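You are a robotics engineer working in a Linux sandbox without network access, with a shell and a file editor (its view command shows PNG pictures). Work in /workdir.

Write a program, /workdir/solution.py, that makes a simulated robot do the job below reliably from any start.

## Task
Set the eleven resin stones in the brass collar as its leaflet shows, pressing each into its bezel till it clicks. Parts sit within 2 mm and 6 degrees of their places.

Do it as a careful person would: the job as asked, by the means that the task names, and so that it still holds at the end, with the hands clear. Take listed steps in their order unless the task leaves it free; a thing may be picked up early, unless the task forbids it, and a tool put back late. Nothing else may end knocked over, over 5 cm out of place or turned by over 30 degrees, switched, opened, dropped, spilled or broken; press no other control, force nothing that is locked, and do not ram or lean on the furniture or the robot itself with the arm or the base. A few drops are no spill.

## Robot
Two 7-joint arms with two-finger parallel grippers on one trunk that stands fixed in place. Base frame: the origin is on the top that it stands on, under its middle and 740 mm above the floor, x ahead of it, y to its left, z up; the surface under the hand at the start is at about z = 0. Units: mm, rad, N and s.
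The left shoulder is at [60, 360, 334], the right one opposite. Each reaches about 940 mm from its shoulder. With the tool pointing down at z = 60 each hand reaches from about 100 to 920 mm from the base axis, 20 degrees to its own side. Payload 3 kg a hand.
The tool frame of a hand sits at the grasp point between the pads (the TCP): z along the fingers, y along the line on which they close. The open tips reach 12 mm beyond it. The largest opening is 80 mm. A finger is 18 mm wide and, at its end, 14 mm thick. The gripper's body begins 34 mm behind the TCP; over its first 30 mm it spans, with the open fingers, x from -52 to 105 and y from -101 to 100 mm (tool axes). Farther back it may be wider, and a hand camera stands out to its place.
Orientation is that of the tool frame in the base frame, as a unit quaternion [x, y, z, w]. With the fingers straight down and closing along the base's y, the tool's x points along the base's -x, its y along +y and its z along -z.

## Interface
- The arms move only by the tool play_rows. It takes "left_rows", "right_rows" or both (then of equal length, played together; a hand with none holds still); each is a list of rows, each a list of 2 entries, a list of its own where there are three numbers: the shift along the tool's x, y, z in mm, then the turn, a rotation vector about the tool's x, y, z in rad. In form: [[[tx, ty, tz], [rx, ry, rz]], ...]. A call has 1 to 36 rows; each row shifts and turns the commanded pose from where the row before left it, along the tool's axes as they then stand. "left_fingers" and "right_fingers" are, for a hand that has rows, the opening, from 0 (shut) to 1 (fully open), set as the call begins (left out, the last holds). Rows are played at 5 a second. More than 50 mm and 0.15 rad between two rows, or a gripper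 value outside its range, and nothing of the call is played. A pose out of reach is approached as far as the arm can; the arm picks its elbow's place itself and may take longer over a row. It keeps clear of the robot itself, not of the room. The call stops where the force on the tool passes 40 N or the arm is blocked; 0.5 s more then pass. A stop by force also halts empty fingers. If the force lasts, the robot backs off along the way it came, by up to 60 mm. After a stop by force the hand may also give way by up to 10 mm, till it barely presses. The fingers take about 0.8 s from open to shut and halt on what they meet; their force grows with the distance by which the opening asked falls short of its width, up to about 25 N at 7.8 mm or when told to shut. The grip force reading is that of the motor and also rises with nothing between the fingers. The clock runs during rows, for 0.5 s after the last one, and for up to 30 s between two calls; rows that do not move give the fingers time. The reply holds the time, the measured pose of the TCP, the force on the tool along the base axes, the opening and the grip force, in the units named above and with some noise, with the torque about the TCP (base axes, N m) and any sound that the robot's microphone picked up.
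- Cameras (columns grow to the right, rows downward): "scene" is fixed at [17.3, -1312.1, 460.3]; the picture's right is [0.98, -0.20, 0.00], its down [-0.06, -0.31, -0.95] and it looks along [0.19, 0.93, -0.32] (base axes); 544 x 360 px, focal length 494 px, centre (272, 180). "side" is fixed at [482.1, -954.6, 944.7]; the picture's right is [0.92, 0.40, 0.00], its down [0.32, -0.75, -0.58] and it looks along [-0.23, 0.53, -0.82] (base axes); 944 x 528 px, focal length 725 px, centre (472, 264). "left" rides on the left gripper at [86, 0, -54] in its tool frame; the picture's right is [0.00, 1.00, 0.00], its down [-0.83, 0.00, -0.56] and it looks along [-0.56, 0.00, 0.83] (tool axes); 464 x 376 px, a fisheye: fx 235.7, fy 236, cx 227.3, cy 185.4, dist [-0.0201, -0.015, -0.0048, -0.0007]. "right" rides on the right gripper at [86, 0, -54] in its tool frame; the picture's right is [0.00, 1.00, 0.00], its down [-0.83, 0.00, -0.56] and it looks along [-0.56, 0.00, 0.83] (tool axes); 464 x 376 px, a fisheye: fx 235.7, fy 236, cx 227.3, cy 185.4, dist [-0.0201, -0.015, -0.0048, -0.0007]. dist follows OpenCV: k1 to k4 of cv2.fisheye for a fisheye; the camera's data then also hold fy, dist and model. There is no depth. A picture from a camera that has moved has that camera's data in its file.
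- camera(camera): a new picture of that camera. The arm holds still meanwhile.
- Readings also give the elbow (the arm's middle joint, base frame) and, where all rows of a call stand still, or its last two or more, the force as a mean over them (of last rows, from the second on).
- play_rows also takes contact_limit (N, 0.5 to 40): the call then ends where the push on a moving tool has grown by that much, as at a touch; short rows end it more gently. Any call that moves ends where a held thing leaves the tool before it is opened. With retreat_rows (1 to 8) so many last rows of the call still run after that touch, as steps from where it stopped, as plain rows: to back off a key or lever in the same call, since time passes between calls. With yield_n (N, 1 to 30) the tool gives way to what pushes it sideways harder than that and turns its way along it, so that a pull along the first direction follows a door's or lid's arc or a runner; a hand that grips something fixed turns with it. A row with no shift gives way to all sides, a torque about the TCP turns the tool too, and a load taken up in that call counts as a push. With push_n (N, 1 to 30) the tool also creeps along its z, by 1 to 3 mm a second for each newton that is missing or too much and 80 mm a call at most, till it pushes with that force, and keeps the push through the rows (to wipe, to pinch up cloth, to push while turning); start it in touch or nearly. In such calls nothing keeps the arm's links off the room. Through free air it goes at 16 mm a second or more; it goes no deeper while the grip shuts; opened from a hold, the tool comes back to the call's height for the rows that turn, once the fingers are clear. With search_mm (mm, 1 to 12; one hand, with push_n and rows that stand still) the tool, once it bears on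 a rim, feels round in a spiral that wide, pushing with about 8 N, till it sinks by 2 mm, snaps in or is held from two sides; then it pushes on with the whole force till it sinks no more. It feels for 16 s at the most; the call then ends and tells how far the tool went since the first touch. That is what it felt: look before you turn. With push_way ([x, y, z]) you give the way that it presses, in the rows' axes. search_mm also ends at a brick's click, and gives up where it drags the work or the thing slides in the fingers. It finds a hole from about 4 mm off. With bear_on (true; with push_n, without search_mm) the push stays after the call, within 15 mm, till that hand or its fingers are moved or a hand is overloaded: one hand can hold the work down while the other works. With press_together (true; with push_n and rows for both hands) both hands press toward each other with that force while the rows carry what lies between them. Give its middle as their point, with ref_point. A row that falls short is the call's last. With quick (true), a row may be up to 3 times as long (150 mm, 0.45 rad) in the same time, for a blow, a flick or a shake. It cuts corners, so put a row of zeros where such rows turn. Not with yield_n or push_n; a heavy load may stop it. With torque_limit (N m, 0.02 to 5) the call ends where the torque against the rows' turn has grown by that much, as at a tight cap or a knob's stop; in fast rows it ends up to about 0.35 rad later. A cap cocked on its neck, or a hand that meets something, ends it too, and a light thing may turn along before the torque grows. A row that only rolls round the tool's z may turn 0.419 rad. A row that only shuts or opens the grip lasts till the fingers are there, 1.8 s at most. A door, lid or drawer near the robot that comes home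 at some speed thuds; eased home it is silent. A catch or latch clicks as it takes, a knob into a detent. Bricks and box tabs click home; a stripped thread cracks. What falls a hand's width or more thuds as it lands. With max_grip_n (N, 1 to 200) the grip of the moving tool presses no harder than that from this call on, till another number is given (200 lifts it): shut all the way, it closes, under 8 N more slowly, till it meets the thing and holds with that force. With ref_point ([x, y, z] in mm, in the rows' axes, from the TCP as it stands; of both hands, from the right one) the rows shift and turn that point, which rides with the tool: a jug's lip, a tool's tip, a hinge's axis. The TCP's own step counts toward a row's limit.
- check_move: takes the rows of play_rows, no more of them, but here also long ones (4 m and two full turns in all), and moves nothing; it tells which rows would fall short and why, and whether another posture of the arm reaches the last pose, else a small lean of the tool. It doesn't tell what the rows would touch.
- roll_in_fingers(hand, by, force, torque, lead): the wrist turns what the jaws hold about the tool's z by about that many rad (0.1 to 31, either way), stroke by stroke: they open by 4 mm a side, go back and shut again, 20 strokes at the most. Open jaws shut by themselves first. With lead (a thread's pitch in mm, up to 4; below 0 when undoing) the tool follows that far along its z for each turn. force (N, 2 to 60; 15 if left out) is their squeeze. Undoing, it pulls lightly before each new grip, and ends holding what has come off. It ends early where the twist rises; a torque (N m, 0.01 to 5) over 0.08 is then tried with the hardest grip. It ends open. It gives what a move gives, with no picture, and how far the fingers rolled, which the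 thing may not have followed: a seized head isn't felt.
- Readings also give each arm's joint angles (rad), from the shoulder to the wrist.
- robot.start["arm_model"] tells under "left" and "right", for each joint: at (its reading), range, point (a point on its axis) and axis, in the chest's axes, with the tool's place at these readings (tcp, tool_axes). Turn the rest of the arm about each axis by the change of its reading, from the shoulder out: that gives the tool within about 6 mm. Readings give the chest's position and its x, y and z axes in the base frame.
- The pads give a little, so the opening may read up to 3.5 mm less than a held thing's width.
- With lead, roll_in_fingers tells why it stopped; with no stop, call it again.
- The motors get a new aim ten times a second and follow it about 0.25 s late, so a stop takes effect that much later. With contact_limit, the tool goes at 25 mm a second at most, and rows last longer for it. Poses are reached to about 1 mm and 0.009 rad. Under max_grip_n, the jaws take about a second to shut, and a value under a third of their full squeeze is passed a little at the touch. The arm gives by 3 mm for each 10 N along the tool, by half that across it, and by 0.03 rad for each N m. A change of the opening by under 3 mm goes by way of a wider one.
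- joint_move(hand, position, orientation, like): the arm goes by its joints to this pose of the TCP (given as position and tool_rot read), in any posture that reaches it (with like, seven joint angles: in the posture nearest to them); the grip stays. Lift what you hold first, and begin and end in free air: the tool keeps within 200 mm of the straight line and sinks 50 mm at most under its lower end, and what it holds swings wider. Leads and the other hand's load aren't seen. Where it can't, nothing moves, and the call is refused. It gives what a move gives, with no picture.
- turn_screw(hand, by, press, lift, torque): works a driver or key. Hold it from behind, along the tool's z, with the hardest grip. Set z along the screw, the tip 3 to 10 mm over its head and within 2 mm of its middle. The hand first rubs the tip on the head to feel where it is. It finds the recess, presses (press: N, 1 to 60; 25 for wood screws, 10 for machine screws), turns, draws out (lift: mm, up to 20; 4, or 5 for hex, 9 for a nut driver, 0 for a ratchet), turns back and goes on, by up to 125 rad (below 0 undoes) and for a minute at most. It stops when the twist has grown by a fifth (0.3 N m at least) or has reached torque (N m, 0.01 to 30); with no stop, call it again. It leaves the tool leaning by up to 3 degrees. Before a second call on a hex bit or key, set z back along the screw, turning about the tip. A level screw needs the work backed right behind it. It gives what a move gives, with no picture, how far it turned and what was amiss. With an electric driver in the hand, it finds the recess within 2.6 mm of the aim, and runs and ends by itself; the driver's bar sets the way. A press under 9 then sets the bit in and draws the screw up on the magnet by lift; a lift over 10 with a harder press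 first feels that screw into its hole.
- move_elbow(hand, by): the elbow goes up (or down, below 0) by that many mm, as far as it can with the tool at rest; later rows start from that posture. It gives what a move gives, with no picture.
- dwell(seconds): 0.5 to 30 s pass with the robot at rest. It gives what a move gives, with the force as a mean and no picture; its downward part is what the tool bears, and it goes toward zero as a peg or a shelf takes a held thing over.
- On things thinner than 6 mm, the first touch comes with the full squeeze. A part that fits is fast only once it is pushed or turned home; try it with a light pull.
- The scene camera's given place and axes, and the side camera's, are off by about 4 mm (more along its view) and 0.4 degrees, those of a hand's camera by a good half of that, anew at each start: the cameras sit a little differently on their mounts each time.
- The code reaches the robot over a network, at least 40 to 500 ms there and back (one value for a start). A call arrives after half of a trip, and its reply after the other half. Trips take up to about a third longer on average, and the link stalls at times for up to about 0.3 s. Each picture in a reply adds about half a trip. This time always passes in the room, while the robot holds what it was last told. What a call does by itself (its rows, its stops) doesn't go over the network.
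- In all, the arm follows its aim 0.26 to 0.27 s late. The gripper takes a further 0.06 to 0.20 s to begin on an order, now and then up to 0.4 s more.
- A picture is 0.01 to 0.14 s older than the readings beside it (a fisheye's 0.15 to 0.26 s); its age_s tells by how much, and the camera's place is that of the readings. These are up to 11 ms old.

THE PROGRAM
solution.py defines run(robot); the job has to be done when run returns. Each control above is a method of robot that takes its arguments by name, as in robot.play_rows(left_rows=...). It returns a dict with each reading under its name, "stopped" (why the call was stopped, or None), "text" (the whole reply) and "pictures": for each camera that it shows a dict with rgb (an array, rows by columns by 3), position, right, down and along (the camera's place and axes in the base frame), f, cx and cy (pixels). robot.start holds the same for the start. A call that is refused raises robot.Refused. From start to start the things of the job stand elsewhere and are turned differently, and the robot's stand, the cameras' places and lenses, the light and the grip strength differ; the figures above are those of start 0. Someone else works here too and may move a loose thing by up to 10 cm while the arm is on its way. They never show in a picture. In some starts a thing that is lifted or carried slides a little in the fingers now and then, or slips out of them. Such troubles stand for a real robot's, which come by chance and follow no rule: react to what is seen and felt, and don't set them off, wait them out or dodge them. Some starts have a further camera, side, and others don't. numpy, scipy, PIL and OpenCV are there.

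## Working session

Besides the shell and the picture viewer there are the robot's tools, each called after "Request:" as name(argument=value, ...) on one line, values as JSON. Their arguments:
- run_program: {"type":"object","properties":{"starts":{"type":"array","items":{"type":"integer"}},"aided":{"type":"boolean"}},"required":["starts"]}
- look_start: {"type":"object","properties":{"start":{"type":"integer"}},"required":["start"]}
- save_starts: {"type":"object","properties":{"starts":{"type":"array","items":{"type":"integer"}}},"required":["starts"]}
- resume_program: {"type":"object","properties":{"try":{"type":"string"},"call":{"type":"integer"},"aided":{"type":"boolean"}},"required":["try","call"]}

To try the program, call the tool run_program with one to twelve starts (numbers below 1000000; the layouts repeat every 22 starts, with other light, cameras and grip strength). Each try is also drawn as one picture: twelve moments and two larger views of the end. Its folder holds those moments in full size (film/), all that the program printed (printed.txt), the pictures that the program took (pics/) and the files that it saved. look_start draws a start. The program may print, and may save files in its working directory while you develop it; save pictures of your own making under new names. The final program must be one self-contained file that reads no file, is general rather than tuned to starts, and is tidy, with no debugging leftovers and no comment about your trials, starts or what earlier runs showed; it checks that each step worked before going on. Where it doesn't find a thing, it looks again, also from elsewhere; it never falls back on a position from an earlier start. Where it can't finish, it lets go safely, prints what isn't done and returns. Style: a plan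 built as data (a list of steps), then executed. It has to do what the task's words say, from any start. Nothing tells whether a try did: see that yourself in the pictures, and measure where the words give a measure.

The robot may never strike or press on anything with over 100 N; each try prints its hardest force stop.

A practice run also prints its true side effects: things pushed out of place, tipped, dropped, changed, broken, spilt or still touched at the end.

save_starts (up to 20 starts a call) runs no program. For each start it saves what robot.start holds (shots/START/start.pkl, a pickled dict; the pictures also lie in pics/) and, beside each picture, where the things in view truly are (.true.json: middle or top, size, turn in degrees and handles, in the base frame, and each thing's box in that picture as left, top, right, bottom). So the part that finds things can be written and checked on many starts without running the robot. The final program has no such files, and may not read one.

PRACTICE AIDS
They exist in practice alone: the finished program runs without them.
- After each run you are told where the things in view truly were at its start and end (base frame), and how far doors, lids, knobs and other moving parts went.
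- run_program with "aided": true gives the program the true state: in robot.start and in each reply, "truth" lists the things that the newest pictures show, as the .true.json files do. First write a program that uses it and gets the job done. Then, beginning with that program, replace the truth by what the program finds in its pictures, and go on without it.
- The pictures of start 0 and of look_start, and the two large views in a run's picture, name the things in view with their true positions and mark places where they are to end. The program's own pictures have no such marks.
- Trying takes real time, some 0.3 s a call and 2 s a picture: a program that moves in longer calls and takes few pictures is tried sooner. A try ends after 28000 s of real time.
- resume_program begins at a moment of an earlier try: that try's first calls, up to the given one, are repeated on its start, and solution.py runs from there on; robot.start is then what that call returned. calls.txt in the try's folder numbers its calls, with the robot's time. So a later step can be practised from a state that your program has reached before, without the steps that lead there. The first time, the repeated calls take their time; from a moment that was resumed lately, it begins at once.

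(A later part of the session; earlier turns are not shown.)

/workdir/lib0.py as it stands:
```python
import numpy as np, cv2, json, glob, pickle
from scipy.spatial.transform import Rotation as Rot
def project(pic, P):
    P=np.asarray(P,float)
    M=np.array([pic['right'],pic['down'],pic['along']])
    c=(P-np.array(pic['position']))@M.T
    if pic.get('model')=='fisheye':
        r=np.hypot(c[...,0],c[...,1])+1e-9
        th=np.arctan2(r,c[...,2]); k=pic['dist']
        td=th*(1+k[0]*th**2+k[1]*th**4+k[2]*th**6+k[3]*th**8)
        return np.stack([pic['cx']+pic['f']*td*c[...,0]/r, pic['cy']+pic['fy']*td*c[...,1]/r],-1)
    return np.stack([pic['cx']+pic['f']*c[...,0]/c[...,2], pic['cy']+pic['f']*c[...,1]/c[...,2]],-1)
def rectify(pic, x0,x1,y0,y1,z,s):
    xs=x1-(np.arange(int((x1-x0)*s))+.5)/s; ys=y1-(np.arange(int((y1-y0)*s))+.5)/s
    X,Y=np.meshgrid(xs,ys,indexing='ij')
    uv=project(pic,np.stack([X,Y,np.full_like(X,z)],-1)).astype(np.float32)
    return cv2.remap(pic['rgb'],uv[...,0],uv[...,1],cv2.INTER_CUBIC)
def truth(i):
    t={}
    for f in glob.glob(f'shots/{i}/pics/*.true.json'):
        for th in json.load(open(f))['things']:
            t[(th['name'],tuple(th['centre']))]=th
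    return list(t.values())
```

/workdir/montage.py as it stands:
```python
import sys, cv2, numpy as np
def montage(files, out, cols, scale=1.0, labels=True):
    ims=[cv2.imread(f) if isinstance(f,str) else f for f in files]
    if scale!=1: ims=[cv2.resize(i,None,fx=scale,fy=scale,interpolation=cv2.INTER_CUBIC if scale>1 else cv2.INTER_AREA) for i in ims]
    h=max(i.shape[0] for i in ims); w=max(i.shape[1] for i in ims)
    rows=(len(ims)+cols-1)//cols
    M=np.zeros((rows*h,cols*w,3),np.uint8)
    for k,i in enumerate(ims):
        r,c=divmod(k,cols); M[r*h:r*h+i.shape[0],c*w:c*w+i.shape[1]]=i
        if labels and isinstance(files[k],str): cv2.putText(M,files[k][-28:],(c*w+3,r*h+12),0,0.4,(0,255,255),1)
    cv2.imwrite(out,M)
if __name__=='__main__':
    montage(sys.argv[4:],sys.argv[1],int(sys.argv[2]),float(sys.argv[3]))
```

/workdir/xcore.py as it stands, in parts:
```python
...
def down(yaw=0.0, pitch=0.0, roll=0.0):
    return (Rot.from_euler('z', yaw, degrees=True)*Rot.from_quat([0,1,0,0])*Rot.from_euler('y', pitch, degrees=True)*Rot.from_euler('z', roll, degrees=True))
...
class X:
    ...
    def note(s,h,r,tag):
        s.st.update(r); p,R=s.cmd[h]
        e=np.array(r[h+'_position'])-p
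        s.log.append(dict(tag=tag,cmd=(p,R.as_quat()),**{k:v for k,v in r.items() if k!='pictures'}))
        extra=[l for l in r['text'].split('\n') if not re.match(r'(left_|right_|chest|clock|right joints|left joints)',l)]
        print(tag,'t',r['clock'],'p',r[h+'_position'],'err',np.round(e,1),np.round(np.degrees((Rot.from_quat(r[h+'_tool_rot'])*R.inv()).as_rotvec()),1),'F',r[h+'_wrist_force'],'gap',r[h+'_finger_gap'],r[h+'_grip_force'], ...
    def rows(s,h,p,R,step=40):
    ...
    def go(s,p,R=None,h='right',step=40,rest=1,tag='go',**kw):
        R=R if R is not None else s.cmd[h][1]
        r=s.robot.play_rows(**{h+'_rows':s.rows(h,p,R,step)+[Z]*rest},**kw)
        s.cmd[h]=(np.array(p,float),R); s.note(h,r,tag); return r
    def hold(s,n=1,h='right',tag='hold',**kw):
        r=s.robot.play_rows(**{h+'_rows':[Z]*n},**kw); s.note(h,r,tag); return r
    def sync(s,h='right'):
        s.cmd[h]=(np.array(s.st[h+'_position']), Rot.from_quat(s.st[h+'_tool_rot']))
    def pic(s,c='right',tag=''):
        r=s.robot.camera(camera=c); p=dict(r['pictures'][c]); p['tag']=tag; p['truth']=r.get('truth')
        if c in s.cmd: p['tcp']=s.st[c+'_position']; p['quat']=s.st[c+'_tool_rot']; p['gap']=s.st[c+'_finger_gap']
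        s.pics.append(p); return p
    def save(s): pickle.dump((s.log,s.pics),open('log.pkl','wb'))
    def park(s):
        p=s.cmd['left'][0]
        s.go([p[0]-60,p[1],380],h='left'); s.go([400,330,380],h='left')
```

View /workdir/v/a.png

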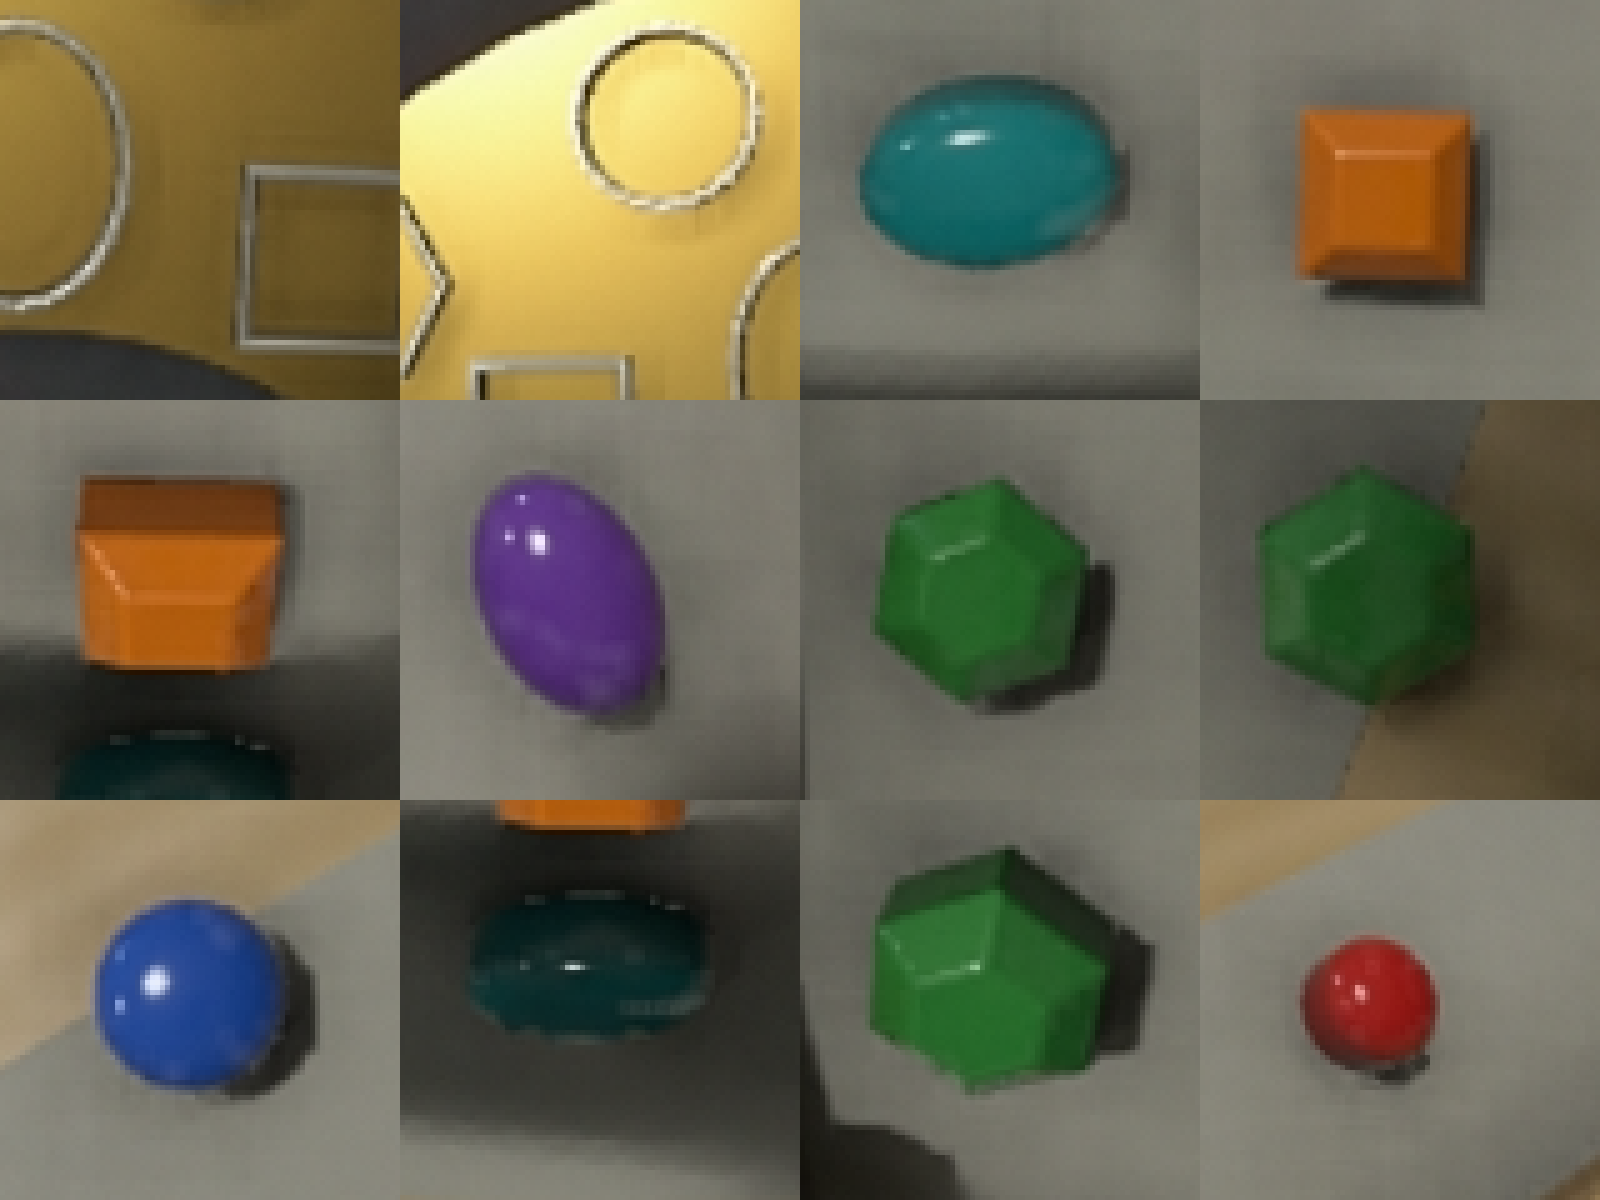

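```bash
cd /workdir; cat > ba.py <<'EOF'
from lib0 import *
from scipy.optimize import least_squares
from scipy.ndimage import map_coordinates
def outline(shape,a,b,n=32):
    # a along x, b along y (half sizes)
    if shape=='oval':
        t=(np.arange(n)+.5)*2*np.pi/n
        P=np.c_[a*np.cos(t),b*np.sin(t)]; N=np.c_[b*np.cos(t),a*np.sin(t)]
        return P,N/np.linalg.norm(N,axis=1,keepdims=True)
    k={'square':4,'hex':6}[shape]; P=[];N=[]
    for i in range(k):
        nn=np.array([np.cos(i*2*np.pi/k),np.sin(i*2*np.pi/k)]); tt=np.array([-nn[1],nn[0]])
        for s in np.linspace(-.7,.7,n//k): P.append(a*nn+s*a*np.tan(np.pi/k)*tt); N.append(nn)
    return np.array(P),np.array(N)
SH=[('oval',15,11),('square',9,9),('oval',11.5,8),('oval',8,8),('oval',10.5,10.5),('hex',10.4,10.4)]
def model(g):
    P=[];N=[];I=[]
    for k,(s,a,b) in enumerate(SH):
        for sg in ((1,) if k==0 else (1,-1)):
            p,n=outline(s,a,b)
            c=np.array([g[2*k],sg*g[2*k+1]]) if k else np.zeros(2)
            P.append(p+n*g[12+k]+c);N.append(n);I+= [k]*len(p)
    return np.vstack(P),np.vstack(N),np.array(I)
def fix(pic,c):
    M=np.array([pic['right'],pic['down'],pic['along']]).T
    u,_,vt=np.linalg.svd(M); M=u@vt
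    M2=M@Rot.from_rotvec(c[3:6]).as_matrix()
    q=dict(pic); q['position']=np.array(pic['position'])+M@c[:3]; q['right'],q['down'],q['along']=M2.T
    if len(c)>6: q['f']=pic['f']*(1+c[6]); q['fy']=pic['fy']*(1+c[6]); q['cx']=pic['cx']+c[7]; q['cy']=pic['cy']+c[8]
    return q
def world(P,pose):
    c,s=np.cos(pose[2]),np.sin(pose[2])
    return np.c_[pose[0]+c*P[:,0]-s*P[:,1],pose[1]+s*P[:,0]+c*P[:,1],np.full(len(P),pose[3])]
def measure(pic,P,N,pose,w):
    uv=project(pic,world(P,pose)); T=np.c_[-N[:,1],N[:,0]]
    t=project(pic,world(P+T*.1,pose))-uv; n=np.c_[t[:,1],-t[:,0]]; n/=np.linalg.norm(n,axis=1,keepdims=True)
    s=np.arange(-w-2,w+2.01,.25)
    Q=uv[:,None]+s[None,:,None]*n[:,None]
    rgb=pic['rgb'].astype(np.float32)
    g=cv2.GaussianBlur((rgb[...,2]+3)/(rgb[...,0]+3),(0,0),.7)
    pr=map_coordinates(g,[Q[...,1],Q[...,0]],order=1)
    base=np.maximum(pr[:,:3].mean(1),pr[:,-3:].mean(1))
    pk=pr.max(1)
    wt=np.clip(pr-(base+.35*(pk-base))[:,None],0,None)
    d=(wt*s).sum(1)/(wt.sum(1)+1e-9)
    ok=(base<.62)&(pk-base>.12)&(uv[:,0]>6)&(uv[:,0]<457)&(uv[:,1]>6)&(uv[:,1]<330)
    return uv+d[:,None]*n,n,ok
if __name__=='__main__':
    import sys
    log,pics=pickle.load(open('runs/006_start1/log.pkl','rb'))
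    pics=[p for p in pics if p['tag'] in('c',)][:10]
    for intr in (0,1):
        g=np.array([0,0,10,35.7,31,63.7,61.5,79.5,-30.5,20.7,-10,62.3]+[.9]*6,float)
        x=np.r_[np.zeros(9),302,-392,0,26,g]
        for it,w in enumerate((5,4,3,3,3)):
            P,N,I=model(x[13:])
            obs=[measure(fix(p,x[:9]),P,N,x[9:13],w) for p in pics]
            def res(x,parts=False):
                P,N,I=model(x[13:]); W=world(P,x[9:13])
                r=[((project(fix(p,x[:9]),W)-uv)*n).sum(1)[ok] for p,(uv,n,ok) in zip(pics,obs)]
                if parts: return r
                return np.r_[np.concatenate(r),x[13:15],x[6:9]*([10,.01,.01] if intr else [1e5,1e3,1e3])]
            x=least_squares(res,x,loss='soft_l1',f_scale=.3).x
        print('cam',x[:3].round(2),np.degrees(x[3:6]).round(3),x[6:9].round(4),'pose',x[9:13].round(3)); print('geo',x[13:].round(2))
        print([(len(r),round(r.std(),2)) for r in res(x,True)])
        P,N,I=model(x[13:])
        for p,(uv,n,ok) in zip(pics,obs):
            f=lambda d:((project(fix(p,x[:9]),world(P,x[9:13]+d))-uv)*n).sum(1)[ok]
            d=least_squares(f,np.zeros(4),loss='soft_l1',f_scale=.3).x
            print('  ',d[[0,1,3]].round(2),np.degrees(d[2]).round(2),f(d).std().round(2))
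EOF
python3 ba.py
```

```text
cam [ 1.33  3.04 -5.85] [0.065 0.353 0.182] [ 0. -0. -0.] pose [ 3.02424e+02 -3.89757e+02 -3.00000e-03  2.84190e+01]
geo [  0.     0.    10.1   36.53  31.72  65.24  62.05  81.31 -31.97  21.23
 -10.74  64.41   1.08   1.2    1.05   1.04   1.13   1.28]
[(321, np.float64(0.18)), (270, np.float64(0.13)), (338, np.float64(0.17)), (331, np.float64(0.25)), (305, np.float64(0.29)), (269, np.float64(0.18)), (286, np.float64(0.24)), (231, np.float64(0.32)), (221, np.float64(0.23)), (234, np.float64(0.2))]
   [ 0.01 -0.11  0.18] -0.02 0.15
   [-0.03  0.02 -0.04] -0.01 0.12
   [ 0.04 -0.05 -0.1 ] 0.0 0.16
   [-0.   0.2 -0.1] 0.02 0.17
   [-0.02 -0.07 -0.25] 0.03 0.24
   [-0.02 -0.04 -0.05] 0.02 0.17
   [0.06 0.18 0.09] -0.0 0.17
   [-0.08 -0.12  0.21] -0.04 0.25
   [-0.03  0.15  0.27] -0.0 0.15
   [ 0.04 -0.07  0.23] -0.07 0.17
cam [ 1.24  2.98 -6.45] [0.081 0.081 0.157] [ 0.0038 -1.2049 -0.127 ] pose [ 3.02411e+02 -3.89774e+02 -2.00000e-03  2.83330e+01]
geo [ -0.     0.    10.11  36.55  31.74  65.25  62.07  81.3  -31.96  21.24
 -10.72  64.41   1.08   1.2    1.05   1.04   1.13   1.27]
[(321, np.float64(0.17)), (270, np.float64(0.13)), (339, np.float64(0.17)), (331, np.float64(0.25)), (305, np.float64(0.28)), (269, np.float64(0.17)), (286, np.float64(0.24)), (231, np.float64(0.33)), (219, np.float64(0.22)), (234, np.float64(0.18))]
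   [ 0.06 -0.1  -0.02] -0.01 0.15
   [-0.03  0.01 -0.03] -0.01 0.13
   [ 0.02 -0.06 -0.05] 0.0 0.15
   [-0.    0.19 -0.12] 0.02 0.17
   [-0.02 -0.06 -0.26] 0.01 0.23
   [-0.02 -0.03 -0.06] 0.01 0.17
   [0.06 0.18 0.11] 0.0 0.17
   [-0.07 -0.11  0.26] -0.04 0.25
   [-0.02  0.15  0.24] 0.01 0.14
   [ 0.02 -0.06  0.14] -0.05 0.17
```

```bash
cd /workdir; cat > ba2.py <<'EOF'
from ba import *
import sys
log,pics=pickle.load(open('runs/006_start1/log.pkl','rb'))
pics=[pics[i] for i in (1,2,3,4,5,6,7,8,9,10,11,16,17,18,19)]
for intr,zfix in ((0,None),(1,None),(0,25.7),(1,25.7)):
    g=np.array([0,0,10.1,36.5,31.7,65.2,62,81.3,-32,21.2,-10.7,64.4]+[1.05]*6,float)
    x=np.r_[1.33,3.04,-5.85,.001,.006,.003,0,0,0,302.4,-389.8,0,28.4,g]
    for it,w in enumerate((3,3,3)):
        P,N,I=model(x[13:])
        obs=[measure(fix(p,x[:9]),P,N,x[9:13],w) for p in pics]
        def res(x,parts=False):
            P,N,I=model(x[13:]); W=world(P,x[9:13])
            r=[((project(fix(p,x[:9]),W)-uv)*n).sum(1)[ok] for p,(uv,n,ok) in zip(pics,obs)]
            if parts: return r
            return np.r_[np.concatenate(r),x[13:15],x[6:9]*([10,.01,.01] if intr else [1e5,1e3,1e3]),[1e3*(x[12]-zfix)] if zfix else []]
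        sol=least_squares(res,x,loss='soft_l1',f_scale=.3); x=sol.x
    np.set_printoptions(suppress=True,linewidth=200)
    print('cost',sol.cost.round(1),'cam',x[:3].round(2),np.degrees(x[3:6]).round(3),x[6:9].round(4),'pose',x[9:13].round(3)); print('geo',x[13:].round(2))
    P,N,I=model(x[13:])
    if intr==0:
      for p,(uv,n,ok) in zip(pics,obs):
        f=lambda d:((project(fix(p,x[:9]),world(P,x[9:13]+d))-uv)*n).sum(1)[ok]
        d=least_squares(f,np.zeros(4),loss='soft_l1',f_scale=.3).x
        print('  ',np.round(p['position']),ok.sum(),d[[0,1,3]].round(2),np.degrees(d[2]).round(2),f(d).std().round(2))
EOF
python3 ba2.py
```

```text
cost 87.3 cam [ 1.51  2.64 -5.92] [ 0.026  0.29  -0.023] [ 0. -0.  0.] pose [ 302.179 -389.891    0.001   27.586]
geo [ -0.     0.    10.16  36.74  31.89  65.62  62.38  81.76 -32.12  21.35 -10.8   64.77   1.13   1.24   1.1    1.08   1.17   1.33]
   [ 283. -389.  231.] 320 [ 0.1  -0.11 -0.1 ] -0.02 0.15
   [ 289. -391.  171.] 270 [-0.02  0.1  -0.01] -0.02 0.12
   [ 280. -390.  152.] 338 [ 0.1  -0.04 -0.05] -0.02 0.14
   [ 311. -419.  172.] 331 [ 0.01  0.14 -0.11] 0.0 0.17
   [ 352. -438.  161.] 304 [-0.01 -0.13 -0.31] 0.01 0.23
   [ 332. -389.  173.] 268 [-0.23 -0.16 -0.08] -0.0 0.15
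   [ 312. -361.  172.] 286 [0.05 0.25 0.13] -0.02 0.17
   [ 351. -341.  162.] 230 [-0.16 -0.13  0.29] -0.08 0.16
   [ 331. -350.  172.] 220 [-0.14 -0.01  0.35] -0.03 0.15
   [ 301. -388.  203.] 234 [0.01 0.08 0.18] -0.06 0.17
   [ 330. -518.  174.] 315 [ 0.01  0.06 -0.05] 0.03 0.16
   [ 194. -551.  130.] 121 [ 0.07  0.12 -0.35] 0.21 0.22
   [ 276. -508.  194.] 335 [ 0.07 -0.05  0.16] 0.05 0.14
   [ 302. -311.  192.] 288 [-0.01  0.15  0.03] -0.01 0.16
   [ 347. -233.  125.] 168 [0.11 0.18 0.15] 0.04 0.15
cost 86.2 cam [ 1.5   2.7  -6.08] [-0.018  0.135 -0.031] [ 0.0008 -0.6214  0.2388] pose [ 302.185 -389.895    0.001   27.588]
geo [  0.    -0.    10.16  36.75  31.89  65.62  62.37  81.76 -32.13  21.36 -10.8   64.78   1.13   1.24   1.1    1.08   1.18   1.33]
cost 134.1 cam [ 1.52  1.92 -4.18] [-0.043  0.304 -0.02 ] [ 0. -0. -0.] pose [ 302.064 -389.835    0.001   25.7  ]
geo [  0.     0.    10.16  36.74  31.91  65.63  62.45  81.75 -32.13  21.35 -10.8   64.77   1.14   1.25   1.1    1.07   1.16   1.33]
   [ 283. -389.  231.] 321 [ 0.03 -0.11 -0.02] -0.03 0.15
   [ 289. -391.  171.] 271 [-0.15  0.1   0.06] -0.03 0.12
   [ 280. -390.  152.] 338 [ 0.44 -0.05 -0.  ] -0.02 0.15
   [ 311. -419.  172.] 331 [ 0.03  0.06 -0.07] 0.0 0.17
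   [ 352. -438.  161.] 305 [ 0.06  0.06 -0.25] 0.01 0.21
   [ 332. -389.  173.] 268 [-0.21 -0.17 -0.09] -0.01 0.15
   [ 312. -361.  172.] 286 [0.13 0.28 0.18] -0.02 0.17
   [ 351. -341.  162.] 229 [-0.01 -0.41  0.36] -0.09 0.24
   [ 331. -350.  172.] 221 [-0.09  0.02  0.36] -0.02 0.16
   [ 301. -388.  203.] 235 [-0.53  0.08  0.4 ] -0.07 0.16
   [ 330. -518.  174.] 318 [-0.1   0.16 -0.1 ] 0.03 0.17
   [ 194. -551.  130.] 123 [-0.2   0.4  -0.21] 0.26 0.23
   [ 276. -508.  194.] 335 [ 0.11 -0.1   0.23] 0.05 0.14
   [ 302. -311.  192.] 289 [0.02 0.09 0.03] -0.02 0.18
   [ 347. -233.  125.] 171 [-0.14  0.02  0.04] 0.03 0.15
cost 131.1 cam [ 1.46  1.96 -4.67] [ 0.001  0.217 -0.026] [ 0.0024 -0.4122 -0.1262] pose [ 302.057 -389.844    0.001   25.7  ]
geo [  0.    -0.    10.16  36.75  31.92  65.63  62.46  81.74 -32.14  21.36 -10.8   64.78   1.14   1.25   1.1    1.07   1.16   1.33]
```

```bash
cd /workdir; python3 - <<'EOF'
s=open('xcore.py').read()
s=s.replace("""x.go([p[0]-60,p[1],380],h='left')""","")
s=s.replace("""s.go([p[0]-60,p[1],380],h='left'); s.go([400,330,380],h='left')""","""s.go([p[0],p[1]+30,400],h='left',tag=None); s.go([570,260,420],h='left',tag=None)""")
s=s.replace("""        print(tag,'t'""","""        if tag: print(tag,'t'""")
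s=s.replace(""",'q',np.round(r[h+'_joint angles'],2),r['stopped'] or '',extra or '')""",""",extra or '')""")
s=s.replace("""s.cmd[h]=(np.array(p,float),R); s.note(h,r,tag); return r""","""s.cmd[h]=(np.array(p,float),R); s.note(h,r,tag)
        if r['stopped'] and 'measured one' in r['stopped']: s.sync(h)
        return r
    def pos(s,h='right'): return np.array(s.st[h+'_position'])
    def exact(s,p,R=None,n=3,tag='ex',**kw):
        s.go(p,R,tag=None,**kw)
        for i in range(n):
            e=np.array(p)-s.pos()
            if np.abs(e).max()<.35: break
            s.go(s.cmd['right'][0]+e,tag=None)
        print(tag,i,np.round(s.pos()-p,1),np.round(s.cmd['right'][0]-p,1))""")
open('xcore.py','w').write(s)
EOF
cat > exp.py <<'EOF'
def run(robot):
    x=X(robot); x.park()
    x.go([400,-450,200],down(0,0),tag=None)
    x.go([330,-650,150],tag=None,right_fingers=0)
    for p in (0,25):
        x.go([330,-650,30],down(0,p),tag=None)
        x.go([330,-650,5],step=3,contact_limit=3,tag='touch')
        x.hold(3)
        x.go([330,-650,40],tag=None)
    p=25; c,s=np.cos(np.radians(p)),np.sin(np.radians(p))
    for name,xy,yaw,w,goal,gyaw,mode in (('teal',(398,-603),-82,22,(302.1,-389.9),0,'plain'),('orange',(353,-601),-2,18,(312.3,-426.6),0,'search'),('purple',(292,-552),27,16,(334,-455.5),0,'search')):
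        print('=====',name)
        R=down(yaw,p); f=Rot.from_euler('z',yaw,degrees=True).apply([-1,0,0])
        g=np.array([*xy,3+12*c+9*s])+f*2.6
        x.go(x.pos()*[1,1,0]+[0,0,90],tag=None)
        x.go(g+[0,0,70],R,right_fingers=(w+14)/80,tag=None)
        x.go(g+[0,0,30],tag=None); x.pic(tag='pre')
        x.exact(g)
        x.hold(1,right_fingers=0,tag='close'); x.hold(2); x.pic(tag='grip')
        x.go(g+[0,0,60],tag='lift'); x.pic(tag='lift')
        R=down(gyaw,p); f=Rot.from_euler('z',gyaw,degrees=True).apply([-1,0,0])
        g=np.array([*goal,27+3+12*c+9*s])+f*2.6
        x.go(g+[0,0,30],R,tag=None)
        x.exact(g+[0,0,4]); x.pic(tag='over')
        x.go(x.cmd['right'][0]-[0,0,12],step=1,contact_limit=3,tag='touch'); x.hold(3); x.pic(tag='touch')
        way=list(R.inv().apply([0,0,-1]))
        if mode=='plain':
            for i in range(6):
                x.go(x.cmd['right'][0]-[0,0,1],rest=3,tag='push')
        else:
            x.hold(5,push_n=15,push_way=way,search_mm=3,tag='search'); x.sync()
        x.pic(tag='pushed')
        x.hold(4,right_fingers=(w+5)/80,tag='open')
        x.go(x.pos()+[0,0,25],tag='up'); x.pic(tag='after')
    x.save()
EOF
cat xcore.py exp.py > solution.py
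```

```text
(no output)
```

Request:
run_program(starts=[1], aided=true)

```text
start 1: the program ran to its end; ended at 153 s after 98 calls; force stops 1, the hardest at 40 N; side effects: none; picture: runs/008_start1/film.png
truly, at the start (base frame, mm): oval teal stone middle [398.0, -603.0, 6.0], turned 8.0 degrees; square orange stone middle [168.0, -234.0, 6.0], turned -56.0 degrees; square orange stone middle [353.0, -601.0, 6.0], turned -92.0 degrees; oval purple stone middle [292.0, -552.0, 6.0], turned -63.0 degrees; oval purple stone middle [286.0, -254.0, 6.0], turned -161.0 degrees; round red stone middle [199.0, -475.0, 6.0], turned -62.0 degrees; round red stone middle [426.0, -187.0, 6.0], turned -80.0 degrees; round blue stone middle [208.0, -350.0, 6.0], turned -101.0 degrees; round blue stone middle [185.0, -557.0, 6.0], turned -56.0 degrees; six-sided green stone middle [367.0, -236.0, 6.0], turned -71.0 degrees; six-sided green stone middle [291.0, -130.0, 6.0], turned -38.0 degrees; brass collar middle [358.0, -390.0, 23.0], turned -90.0 degrees; collar leaflet middle [591.0, -337.0, 133.0], turned -93.0 degrees; blue thread spool middle [475.0, 90.0, 18.0], turned -90.0 degrees; loom leaflet middle [614.0, 205.0, 133.0], turned -90.0 degrees; comb bar middle [365.0, -50.0, 10.0], turned -90.0 degrees
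truly, at the end (base frame, mm): oval teal stone middle [300.0, -388.0, 31.0], turned 87.0 degrees; square orange stone middle [168.0, -234.0, 6.0], turned -56.0 degrees; square orange stone middle [309.0, -425.0, 31.0], turned -91.0 degrees; oval purple stone middle [331.0, -455.0, 30.0], turned -90.0 degrees; oval purple stone middle [286.0, -254.0, 6.0], turned -161.0 degrees; round red stone middle [199.0, -475.0, 6.0], turned -62.0 degrees; round red stone middle [426.0, -187.0, 6.0], turned -80.0 degrees; round blue stone middle [208.0, -350.0, 6.0], turned -101.0 degrees; round blue stone middle [185.0, -557.0, 6.0], turned -56.0 degrees; six-sided green stone middle [367.0, -236.0, 6.0], turned -71.0 degrees; six-sided green stone middle [291.0, -130.0, 6.0], turned -38.0 degrees; brass collar middle [357.0, -389.0, 23.0], turned -91.0 degrees; collar leaflet middle [591.0, -337.0, 133.0], turned -93.0 degrees; clasp tin middle [290.0, -785.0, 9.0], turned -90.0 degrees; loom leaflet middle [614.0, 205.0, 133.0], turned -90.0 degrees; teal bead vial middle [230.0, -785.0, 23.0], turned -90.0 degrees
h as was asked; the commanded pose now lies on the row's line, as far along as the tool got"]
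hold t 103.3 p [307.9, -425.3, 41.7] err [-2.1  1.   8.5] [ 0. -0.  0.] F [0.9, -0.5, 0.5] gap 17.0 44.3 ['stops so far: 1, the hardest at 40 N']
search t 108.8 p [307.5, -424.8, 41.3] err [-2.5  1.5  8.1] [-0.1 -0.2 -0.1] F [0.9, -1.6, 3.0] gap 16.4 43.1 ['the right tool went since the first touch: [-0.7, 0.6, 0.0]', 'stops so far: 1, the hardest at 40 N', 'stopped in row 5 (right hand): it sank and bears again, or is held from two sides; the commanded pose is now the measured one']
open t 111.6 p [307.3, -424.8, 41.1] err [-0.2  0.  -0.2] [0. 0. 0.] F [0.6, -0.1, 0.6] gap 22.9 0.0 ['stops so far: 1, the hardest at 40 N']
up t 113.0 p [304.8, -423.7, 65.0] err [-2.5  1.1 -1.1] [-0.  -0.  -0.1] F [-0.4, 0.3, -0.1] gap 22.9 0.1 ['stops so far: 1, the hardest at 40 N']
===== purple
ex 2 [-0.5  0.2  0.2] [ 0.2 -0.3 -0.2]
close t 126.1 p [289.2, -553.0, 17.9] err [-0.6  0.5  0.4] [-0.1  0.1  0. ] F [0.8, 0.3, 0.2] gap 13.9 43.8 ['stops so far: 1, the hardest at 40 N']
hold t 127.4 p [289.2, -553.0, 17.9] err [-0.6  0.5  0.4] [-0.1  0.1  0. ] F [0.3, 0.0, 0.1] gap 13.9 44.1 ['stops so far: 1, the hardest at 40 N']
lift t 129.6 p [288.5, -553.3, 78.4] err [-1.2 -0.1  0.7] [0.  0.1 0. ] F [-0.8, 0.2, -0.8] gap 13.9 44.4 ['stops so far: 1, the hardest at 40 N']
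ex 2 [-0.4 -0.4  0.4] [0.8 1.2 2.7]
touch t 141.0 p [331.6, -455.1, 44.0] err [-0.6 -0.8  4.6] [ 0.2 -0.  -0. ] F [0.4, 0.7, 2.4] gap 13.9 44.2 ['stops so far: 1, the hardest at 40 N', "stopped in row 9 (right hand): the force on the tool changed by as much as was asked; the commanded pose now lies on the row's line, as far along as the tool got"]
hold t 142.6 p [331.6, -455.1, 44.0] err [-0.6 -0.8  4.6] [ 0.2  0.1 -0. ] F [-0.3, -0.1, 1.6] gap 13.9 44.3 ['stops so far: 1, the hardest at 40 N']
search t 148.0 p [328.8, -454.6, 41.7] err [-3.4 -0.3  2.3] [ 0.2  0.1 -0. ] F [0.2, -0.4, 3.7] gap 14.2 43.4 ['the right tool went since the first touch: [-2.8, 0.2, -2.1]', 'stops so far: 1, the hardest at 40 N', 'stopped in row 5 (right hand): it sank and bears again, or is held from two sides; the commanded pose is now the measured one']
open t 150.6 p [329.1, -454.7, 41.9] err [ 0.3 -0.1  0.2] [ 0.1  0.  -0.1] F [2.1, -0.6, 2.2] gap 21.3 0.0 ['stops so far: 1, the hardest at 40 N']
up t 151.9 p [328.8, -455.7, 65.5] err [-0.3 -1.  -1.4] [0. 0. 0.] F [0.2, -0.3, 0.2] gap 21.3 0.1 ['stops so far: 1, the hardest at 40 N']
```

```bash
cd /workdir; cut -c1-330 runs/008_start1/printed.txt
```

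```text
touch t 13.2 p [329.4, -650.1, 12.6] err [-0.6 -0.1  7.6] [ 0.1  0.  -0.2] F [-0.4, -0.5, -0.1] gap 0.0 34.2 ["stopped in row 9 (right hand): the force on the tool changed by as much as was asked; the commanded pose now lies on the row's line, as far along as the tool got"]
hold t 14.7 p [328.9, -649.1, 12.4] err [-1.1  0.9  7.4] [ 0.2  0.  -0.2] F [0.3, 0.2, -0.1] gap 0.0 34.0 
touch t 20.8 p [329.1, -651.0, 15.4] err [-0.9 -1.  10.4] [-0.  -0.  -0.2] F [0.5, -0.1, 0.5] gap 9.4 0.0 ['stops so far: 1, the hardest at 40 N', 'stopped in row 10 (right hand): the force on the tool passed its limit at 40 N (the readings are from after the stop); the commanded pose is now the measured one']
hold t 22.4 p [329.0, -650.8, 15.2] err [-0.1  0.2 -0.2] [0. 0. 0.] F [0.6, 0.1, -0.1] gap 0.0 0.0 ['stops so far: 1, the hardest at 40 N']
===== teal
ex 2 [ 0.8  0.  -1.1] [ 1.  -0.3 -1.2]
close t 37.7 p [398.3, -600.4, 16.6] err [-0.4  0.3  0.1] [-0.1  0.2  0. ] F [0.5, -0.3, -0.8] gap 20.2 44.4 ['stops so far: 1, the hardest at 40 N']
hold t 39.1 p [398.3, -600.4, 16.6] err [-0.4  0.3  0.1] [-0.1  0.2  0. ] F [0.6, -0.1, 0.2] gap 20.2 43.6 ['stops so far: 1, the hardest at 40 N']
lift t 41.2 p [396.8, -600.1, 80.1] err [-0.8  0.3  2.4] [-0.1  0.2 -0.2] F [-0.5, 0.4, -0.2] gap 20.2 44.6 ['stops so far: 1, the hardest at 40 N']
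ex 2 [-0.7  0.4  0.2] [-0.7  0.   1.1]
touch t 54.9 p [298.6, -390.0, 41.1] err [-0.2 -0.1  3.3] [-0.3  0.1 -0.2] F [0.5, -0.1, 0.0] gap 20.2 43.6 ['stops so far: 1, the hardest at 40 N', "stopped in row 10 (right hand): the force on the tool changed by as much as was asked; the commanded pose now lies on the row's line, as far along as the tool got"]
hold t 56.4 p [298.5, -390.0, 41.1] err [-0.3 -0.1  3.3] [-0.3  0.1 -0.2] F [0.3, -0.2, -0.2] gap 20.2 43.9 ['stops so far: 1, the hardest at 40 N']
push t 58.8 p [298.6, -390.0, 41.0] err [-0.2 -0.1  4.2] [-0.1  0.1 -0.1] F [-1.0, 0.4, 4.2] gap 20.2 43.9 ['stops so far: 1, the hardest at 40 N']
push t 60.6 p [298.6, -390.0, 40.9] err [-0.2 -0.1  5.1] [-0.1  0.2 -0.1] F [-2.2, -0.9, 11.3] gap 20.2 44.6 ['stops so far: 1, the hardest at 40 N']
push t 62.4 p [298.7, -389.8, 40.8] err [-0.1  0.1  6. ] [-0.2  0.2 -0.2] F [-4.1, -3.3, 22.0] gap 20.1 44.5 ['stops so far: 1, the hardest at 40 N']
push t 64.1 p [298.7, -389.8, 40.8] err [-0.1  0.1  7. ] [-0.2  0.2 -0.2] F [-4.0, -3.8, 20.9] gap 20.1 43.8 ['stops so far: 1, the hardest at 40 N']
push t 65.8 p [298.7, -389.8, 40.8] err [-0.1  0.1  8. ] [-0.2  0.2 -0.2] F [-5.4, -4.1, 26.8] gap 20.1 43.5 ['stops so far: 1, the hardest at 40 N']
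push t 67.6 p [298.7, -389.7, 40.8] err [-0.1  0.2  9. ] [-0.2  0.1 -0.2] F [-4.0, -3.1, 31.0] gap 20.1 43.6 ['stops so far: 1, the hardest at 40 N']
open t 71.1 p [298.9, -389.6, 41.1] err [0.1 0.3 9.3] [-0.2  0.1 -0.1] F [-0.3, -0.1, 0.3] gap 27.4 0.1 ['stops so far: 1, the hardest at 40 N']
up t 72.4 p [296.6, -390.0, 68.7] err [-2.3 -0.4  2.6] [-0.3  0.1 -0.2] F [0.7, -0.4, 0.4] gap 27.5 0.1 ['stops so far: 1, the hardest at 40 N']
===== orange
ex 2 [-0.   0.  -0.4] [-0.4 -1.4 -4.3]
close t 86.1 p [350.6, -601.8, 17.4] err [0.6 0.5 4. ] [-0.  -0.   0.2] F [0.1, -0.1, 0.4] gap 17.0 43.8 ['stops so far: 1, the hardest at 40 N']
hold t 87.5 p [350.7, -601.8, 17.4] err [0.7 0.5 4. ] [-0.  -0.   0.2] F [0.2, 0.5, -0.2] gap 17.0 44.0 ['stops so far: 1, the hardest at 40 N']
lift t 89.8 p [348.2, -599.5, 82.1] err [-2.2  1.4  4.4] [-0.  -0.   0.2] F [0.9, 0.0, -0.2] gap 17.0 44.0 ['stops so far: 1, the hardest at 40 N']
ex 2 [-0.7  0.2 -0.2] [ 0.3  0.3 -3.5]
touch t 101.8 p [309.0, -426.0, 41.4] err [-1.   0.3  8.2] [ 0. -0.  0.] F [0.4, 0.0, 1.9] gap 17.0 44.3 ['stops so far: 1, the hardest at 40 N', "stopped in row 10 (right hand): the force on the tool changed by as much as was asked; the commanded pose now lies on the row's line, as far along as the tool got"]
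hold t 103.3 p [307.9, -425.3, 41.7] err [-2.1  1.   8.5] [ 0. -0.  0.] F [0.9, -0.5, 0.5] gap 17.0 44.3 ['stops so far: 1, the hardest at 40 N']
search t 108.8 p [307.5, -424.8, 41.3] err [-2.5  1.5  8.1] [-0.1 -0.2 -0.1] F [0.9, -1.6, 3.0] gap 16.4 43.1 ['the right tool went since the first touch: [-0.7, 0.6, 0.0]', 'stops so far: 1, the hardest at 40 N', 'stopped in row 5 (right hand): it sank and bears again, or is held from two sides; the commanded pose is now the me
open t 111.6 p [307.3, -424.8, 41.1] err [-0.2  0.  -0.2] [0. 0. 0.] F [0.6, -0.1, 0.6] gap 22.9 0.0 ['stops so far: 1, the hardest at 40 N']
up t 113.0 p [304.8, -423.7, 65.0] err [-2.5  1.1 -1.1] [-0.  -0.  -0.1] F [-0.4, 0.3, -0.1] gap 22.9 0.1 ['stops so far: 1, the hardest at 40 N']
===== purple
ex 2 [-0.5  0.2  0.2] [ 0.2 -0.3 -0.2]
close t 126.1 p [289.2, -553.0, 17.9] err [-0.6  0.5  0.4] [-0.1  0.1  0. ] F [0.8, 0.3, 0.2] gap 13.9 43.8 ['stops so far: 1, the hardest at 40 N']
hold t 127.4 p [289.2, -553.0, 17.9] err [-0.6  0.5  0.4] [-0.1  0.1  0. ] F [0.3, 0.0, 0.1] gap 13.9 44.1 ['stops so far: 1, the hardest at 40 N']
lift t 129.6 p [288.5, -553.3, 78.4] err [-1.2 -0.1  0.7] [0.  0.1 0. ] F [-0.8, 0.2, -0.8] gap 13.9 44.4 ['stops so far: 1, the hardest at 40 N']
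ex 2 [-0.4 -0.4  0.4] [0.8 1.2 2.7]
touch t 141.0 p [331.6, -455.1, 44.0] err [-0.6 -0.8  4.6] [ 0.2 -0.  -0. ] F [0.4, 0.7, 2.4] gap 13.9 44.2 ['stops so far: 1, the hardest at 40 N', "stopped in row 9 (right hand): the force on the tool changed by as much as was asked; the commanded pose now lies on the row's line, as far along as the tool got"]
hold t 142.6 p [331.6, -455.1, 44.0] err [-0.6 -0.8  4.6] [ 0.2  0.1 -0. ] F [-0.3, -0.1, 1.6] gap 13.9 44.3 ['stops so far: 1, the hardest at 40 N']
search t 148.0 p [328.8, -454.6, 41.7] err [-3.4 -0.3  2.3] [ 0.2  0.1 -0. ] F [0.2, -0.4, 3.7] gap 14.2 43.4 ['the right tool went since the first touch: [-2.8, 0.2, -2.1]', 'stops so far: 1, the hardest at 40 N', 'stopped in row 5 (right hand): it sank and bears again, or is held from two sides; the commanded pose is now the m
open t 150.6 p [329.1, -454.7, 41.9] err [ 0.3 -0.1  0.2] [ 0.1  0.  -0.1] F [2.1, -0.6, 2.2] gap 21.3 0.0 ['stops so far: 1, the hardest at 40 N']
up t 151.9 p [328.8, -455.7, 65.5] err [-0.3 -1.  -1.4] [0. 0. 0.] F [0.2, -0.3, 0.2] gap 21.3 0.1 ['stops so far: 1, the hardest at 40 N']
```

```bash
cd /workdir; cat > crops.py <<'EOF'
from lib0 import *
from montage import montage
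import sys
def crops(pics,out,cols=6,box=(160,190,300,320),s=2):
    ims=[]
    for p in pics:
        im=cv2.resize(p['rgb'][box[1]:box[3],box[0]:box[2],::-1],None,fx=s,fy=s,interpolation=cv2.INTER_CUBIC)
        cv2.putText(im,str(p.get('tag','')),(3,14),0,.5,(0,255,255),1); ims.append(im)
    montage(ims,out,cols)
if __name__=='__main__':
    log,pics=pickle.load(open(sys.argv[1]+'/log.pkl','rb'))
    crops([p for p in pics if p['tag'] in sys.argv[3:]],'v/a.png',int(sys.argv[2]))
EOF
python3 crops.py runs/008_start1 5 pre lift over pushed after; python3 - <<'EOF'
import pickle
log,pics=pickle.load(open('/workdir/runs/008_start1/log.pkl','rb'))
for p in pics:
    if p['tag'] in('lift','over','touch','pushed','after'): print(p['tag'],p['tcp'],[(t['name'].split()[1],t['centre'],t['yaw'],t['tilt'],t['foot_top_z']) for t in p['truth'] if t['centre'][2]>15 and ('stone' in t['name'] or 'brass' in t['name'])])
print(set(k for l in log for k in l))
EOF
```

```text
lift [396.8, -600.1, 80.1] [('teal', [397.0, -603.0, 70.0], 8.0, 0, [63.0, 76.0]), ('collar', [358.0, -390.0, 23.0], -90.0, 0, [19.0, 27.0])]
over [298.8, -389.5, 48.9] [('teal', [301.0, -389.0, 39.0], 90.0, 0, [32.0, 45.0]), ('collar', [358.0, -390.0, 23.0], -90.0, 0, [19.0, 27.0])]
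touch [298.5, -390.0, 41.1] [('teal', [301.0, -390.0, 31.0], 89.0, 0, [25.0, 37.0]), ('collar', [358.0, -390.0, 23.0], -90.0, 0, [19.0, 27.0])]
pushed [298.7, -389.7, 40.8] [('teal', [301.0, -390.0, 31.0], 89.0, 0, [24.0, 37.0]), ('collar', [358.0, -390.0, 23.0], -90.0, 0, [19.0, 27.0])]
after [296.6, -390.0, 68.7] [('teal', [301.0, -389.0, 31.0], 90.0, 0, [24.0, 37.0]), ('collar', [358.0, -390.0, 23.0], -90.0, 0, [19.0, 27.0])]
lift [348.2, -599.5, 82.1] [('teal', [301.0, -389.0, 31.0], 90.0, 0, [24.0, 37.0]), ('orange', [350.0, -600.0, 71.0], -92.0, 0, [65.0, 77.0]), ('collar', [358.0, -390.0, 23.0], -90.0, 0, [19.0, 27.0])]
over [309.0, -426.4, 48.5] [('teal', [301.0, -389.0, 31.0], 90.0, 0, [24.0, 37.0]), ('orange', [311.0, -426.0, 37.0], -90.0, 0, [31.0, 43.0]), ('collar', [358.0, -390.0, 23.0], -90.0, 0, [19.0, 27.0])]
touch [307.9, -425.3, 41.7] [('teal', [301.0, -388.0, 31.0], 89.0, 0, [24.0, 37.0]), ('orange', [310.0, -425.0, 31.0], -90.0, 0, [24.0, 37.0]), ('collar', [357.0, -389.0, 23.0], -90.0, 0, [19.0, 27.0])]
pushed [307.5, -424.8, 41.3] [('teal', [300.0, -388.0, 31.0], 88.0, 0, [24.0, 37.0]), ('orange', [309.0, -425.0, 30.0], -90.0, 0, [24.0, 36.0]), ('collar', [357.0, -389.0, 23.0], -91.0, 0, [19.0, 27.0])]
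after [304.8, -423.7, 65.0] [('teal', [300.0, -388.0, 31.0], 86.0, 0, [24.0, 37.0]), ('orange', [309.0, -426.0, 31.0], -91.0, 0, [25.0, 37.0]), ('collar', [357.0, -390.0, 23.0], -91.0, 0, [19.0, 27.0])]
lift [288.5, -553.3, 78.4] [('teal', [300.0, -388.0, 31.0], 86.0, 0, [24.0, 37.0]), ('orange', [309.0, -426.0, 31.0], -91.0, 0, [25.0, 37.0]), ('purple', [291.0, -552.0, 67.0], -63.0, 0, [61.0, 74.0]), ('collar', [357.0, -390.0, 23.0], -91.0, 0, [19.0, 27.0])]
over [331.0, -455.9, 49.1] [('teal', [300.0, -388.0, 31.0], 86.0, 0, [24.0, 37.0]), ('orange', [309.0, -426.0, 31.0], -91.0, 0, [25.0, 37.0]), ('purple', [333.0, -456.0, 38.0], -90.0, 0, [31.0, 44.0]), ('collar', [357.0, -390.0, 23.0], -91.0, 0, [19.0, 27.0])]
touch [331.6, -455.1, 44.0] [('teal', [300.0, -388.0, 31.0], 86.0, 0, [24.0, 37.0]), ('orange', [309.0, -426.0, 31.0], -91.0, 0, [25.0, 37.0]), ('purple', [334.0, -455.0, 33.0], -90.0, 0, [26.0, 39.0]), ('collar', [357.0, -390.0, 23.0], -91.0, 0, [19.0, 27.0])]
pushed [328.8, -454.6, 41.7] [('teal', [300.0, -388.0, 31.0], 87.0, 0, [24.0, 37.0]), ('orange', [310.0, -425.0, 30.0], -90.0, 2, [24.0, 37.0]), ('purple', [331.0, -455.0, 30.0], -90.0, 0, [24.0, 36.0]), ('collar', [357.0, -390.0, 23.0], -91.0, 0, [19.0, 27.0])]
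after [328.8, -455.7, 65.5] [('teal', [300.0, -388.0, 31.0], 87.0, 0, [24.0, 37.0]), ('orange', [309.0, -425.0, 31.0], -91.0, 0, [25.0, 37.0]), ('purple', [331.0, -455.0, 30.0], -90.0, 0, [23.0, 36.0]), ('collar', [357.0, -389.0, 23.0], -91.0, 0, [19.0, 27.0])]
{'right_tool_rot', 'left_position', 'left_mean force', 'left_elbow', 'stopped in row 5 (right hand)', 'tag', 'left_wrist_force', 'right_mean force', 'right_finger_gap', 'left_grip_force', 'right_position', 'chest axes', "left joints allow a turn about the tool's z of", 'left_joint angles', 'right_elbow', 'left_finger_gap', 'truth', 'the right tool went since the first touch', 'right_grip_force', 'left_wrist_torque', 'right_joint angles', 'chest position', 'stopped', 'stops so far', "right joints allow a turn about the tool's z of", 'left_tool_rot', 'stopped in row 9 (right hand)', 'cmd', 'stopped in row 10 (right hand)', 'right_wrist_torque', 'right_wrist_force', 'text', 'clock'}
```

View /workdir/v/a.png

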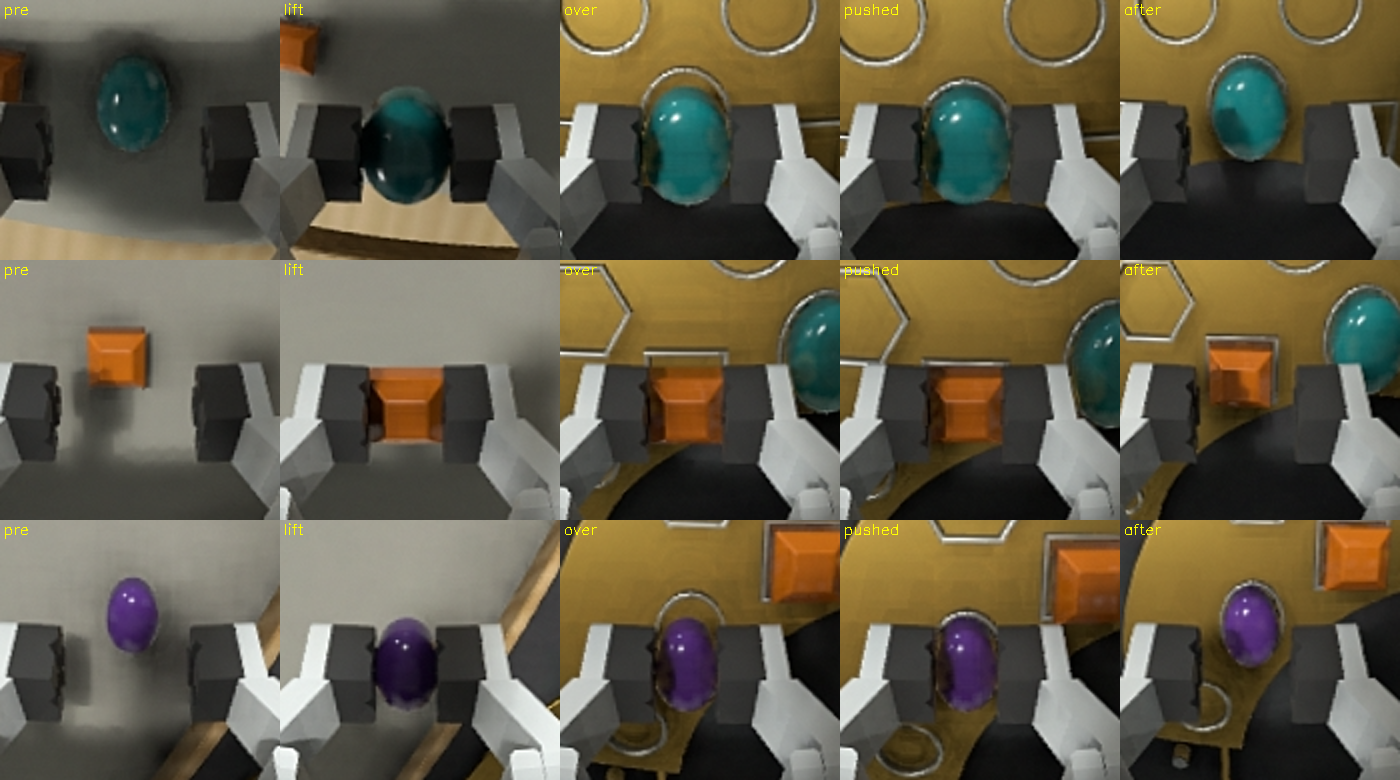

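```bash
cd /workdir; sed -i "s/r'(left_|right_|chest|clock|right joints|left joints)'/r'(left_|right_|chest|clock|right joints|left joints|stops so far|hardest press)'/; s/,extra or '')/,[e.replace('; the commanded pose','|')[:110] for e in extra] or '')/" xcore.py; cat > exp.py <<'EOF'
def run(robot):
    x=X(robot)
    p=25; c,s=np.cos(np.radians(p)),np.sin(np.radians(p))
    x.go(x.pos()+[0,0,10],down(0,p),tag=None)
    x.hold(1,right_fingers=0)
    for name,goal,mode in (('teal',(300.3,-388.3),'steps'),('orange',(309.3,-425.2),'push'),('purple',(331,-455),'search')):
        print('=====',name)
        g=np.array([*goal,37+12*c+9*s])+np.array([-1,0,0])*3.1
        x.go(g+[0,0,15],tag=None)
        x.exact(g+[0,0,2]); x.pic(tag='over')
        way=list(down(0,p).inv().apply([0,0,-1]))
        if mode=='steps':
            for i in range(16):
                r=x.go(x.cmd['right'][0]-[0,0,.6],rest=3,tag='push')
                print('      mean',r.get('right_mean force'))
                if r['right_wrist_force'][2]>28: break
        elif mode=='push':
            for f in (8,14,20,28):
                r=x.hold(15,push_n=f,push_way=way,tag=f'push{f}'); print(r.get('right_mean force'))
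        else:
            x.hold(15,push_n=25,push_way=way,tag=f'push25')
        x.pic(tag='pushed')
        x.go(x.cmd['right'][0]+[0,0,25],tag='up'); x.pic(tag='after')
        print([(t['name'].split()[1],t['centre'],t['yaw'],t['tilt'],t['foot_top_z']) for t in x.st['truth'] if t['centre'][2]>15 and ('stone' in t['name'] or 'brass' in t['name'])])
    x.save()
EOF
cat xcore.py exp.py > solution.py
```

```text
(no output)
```

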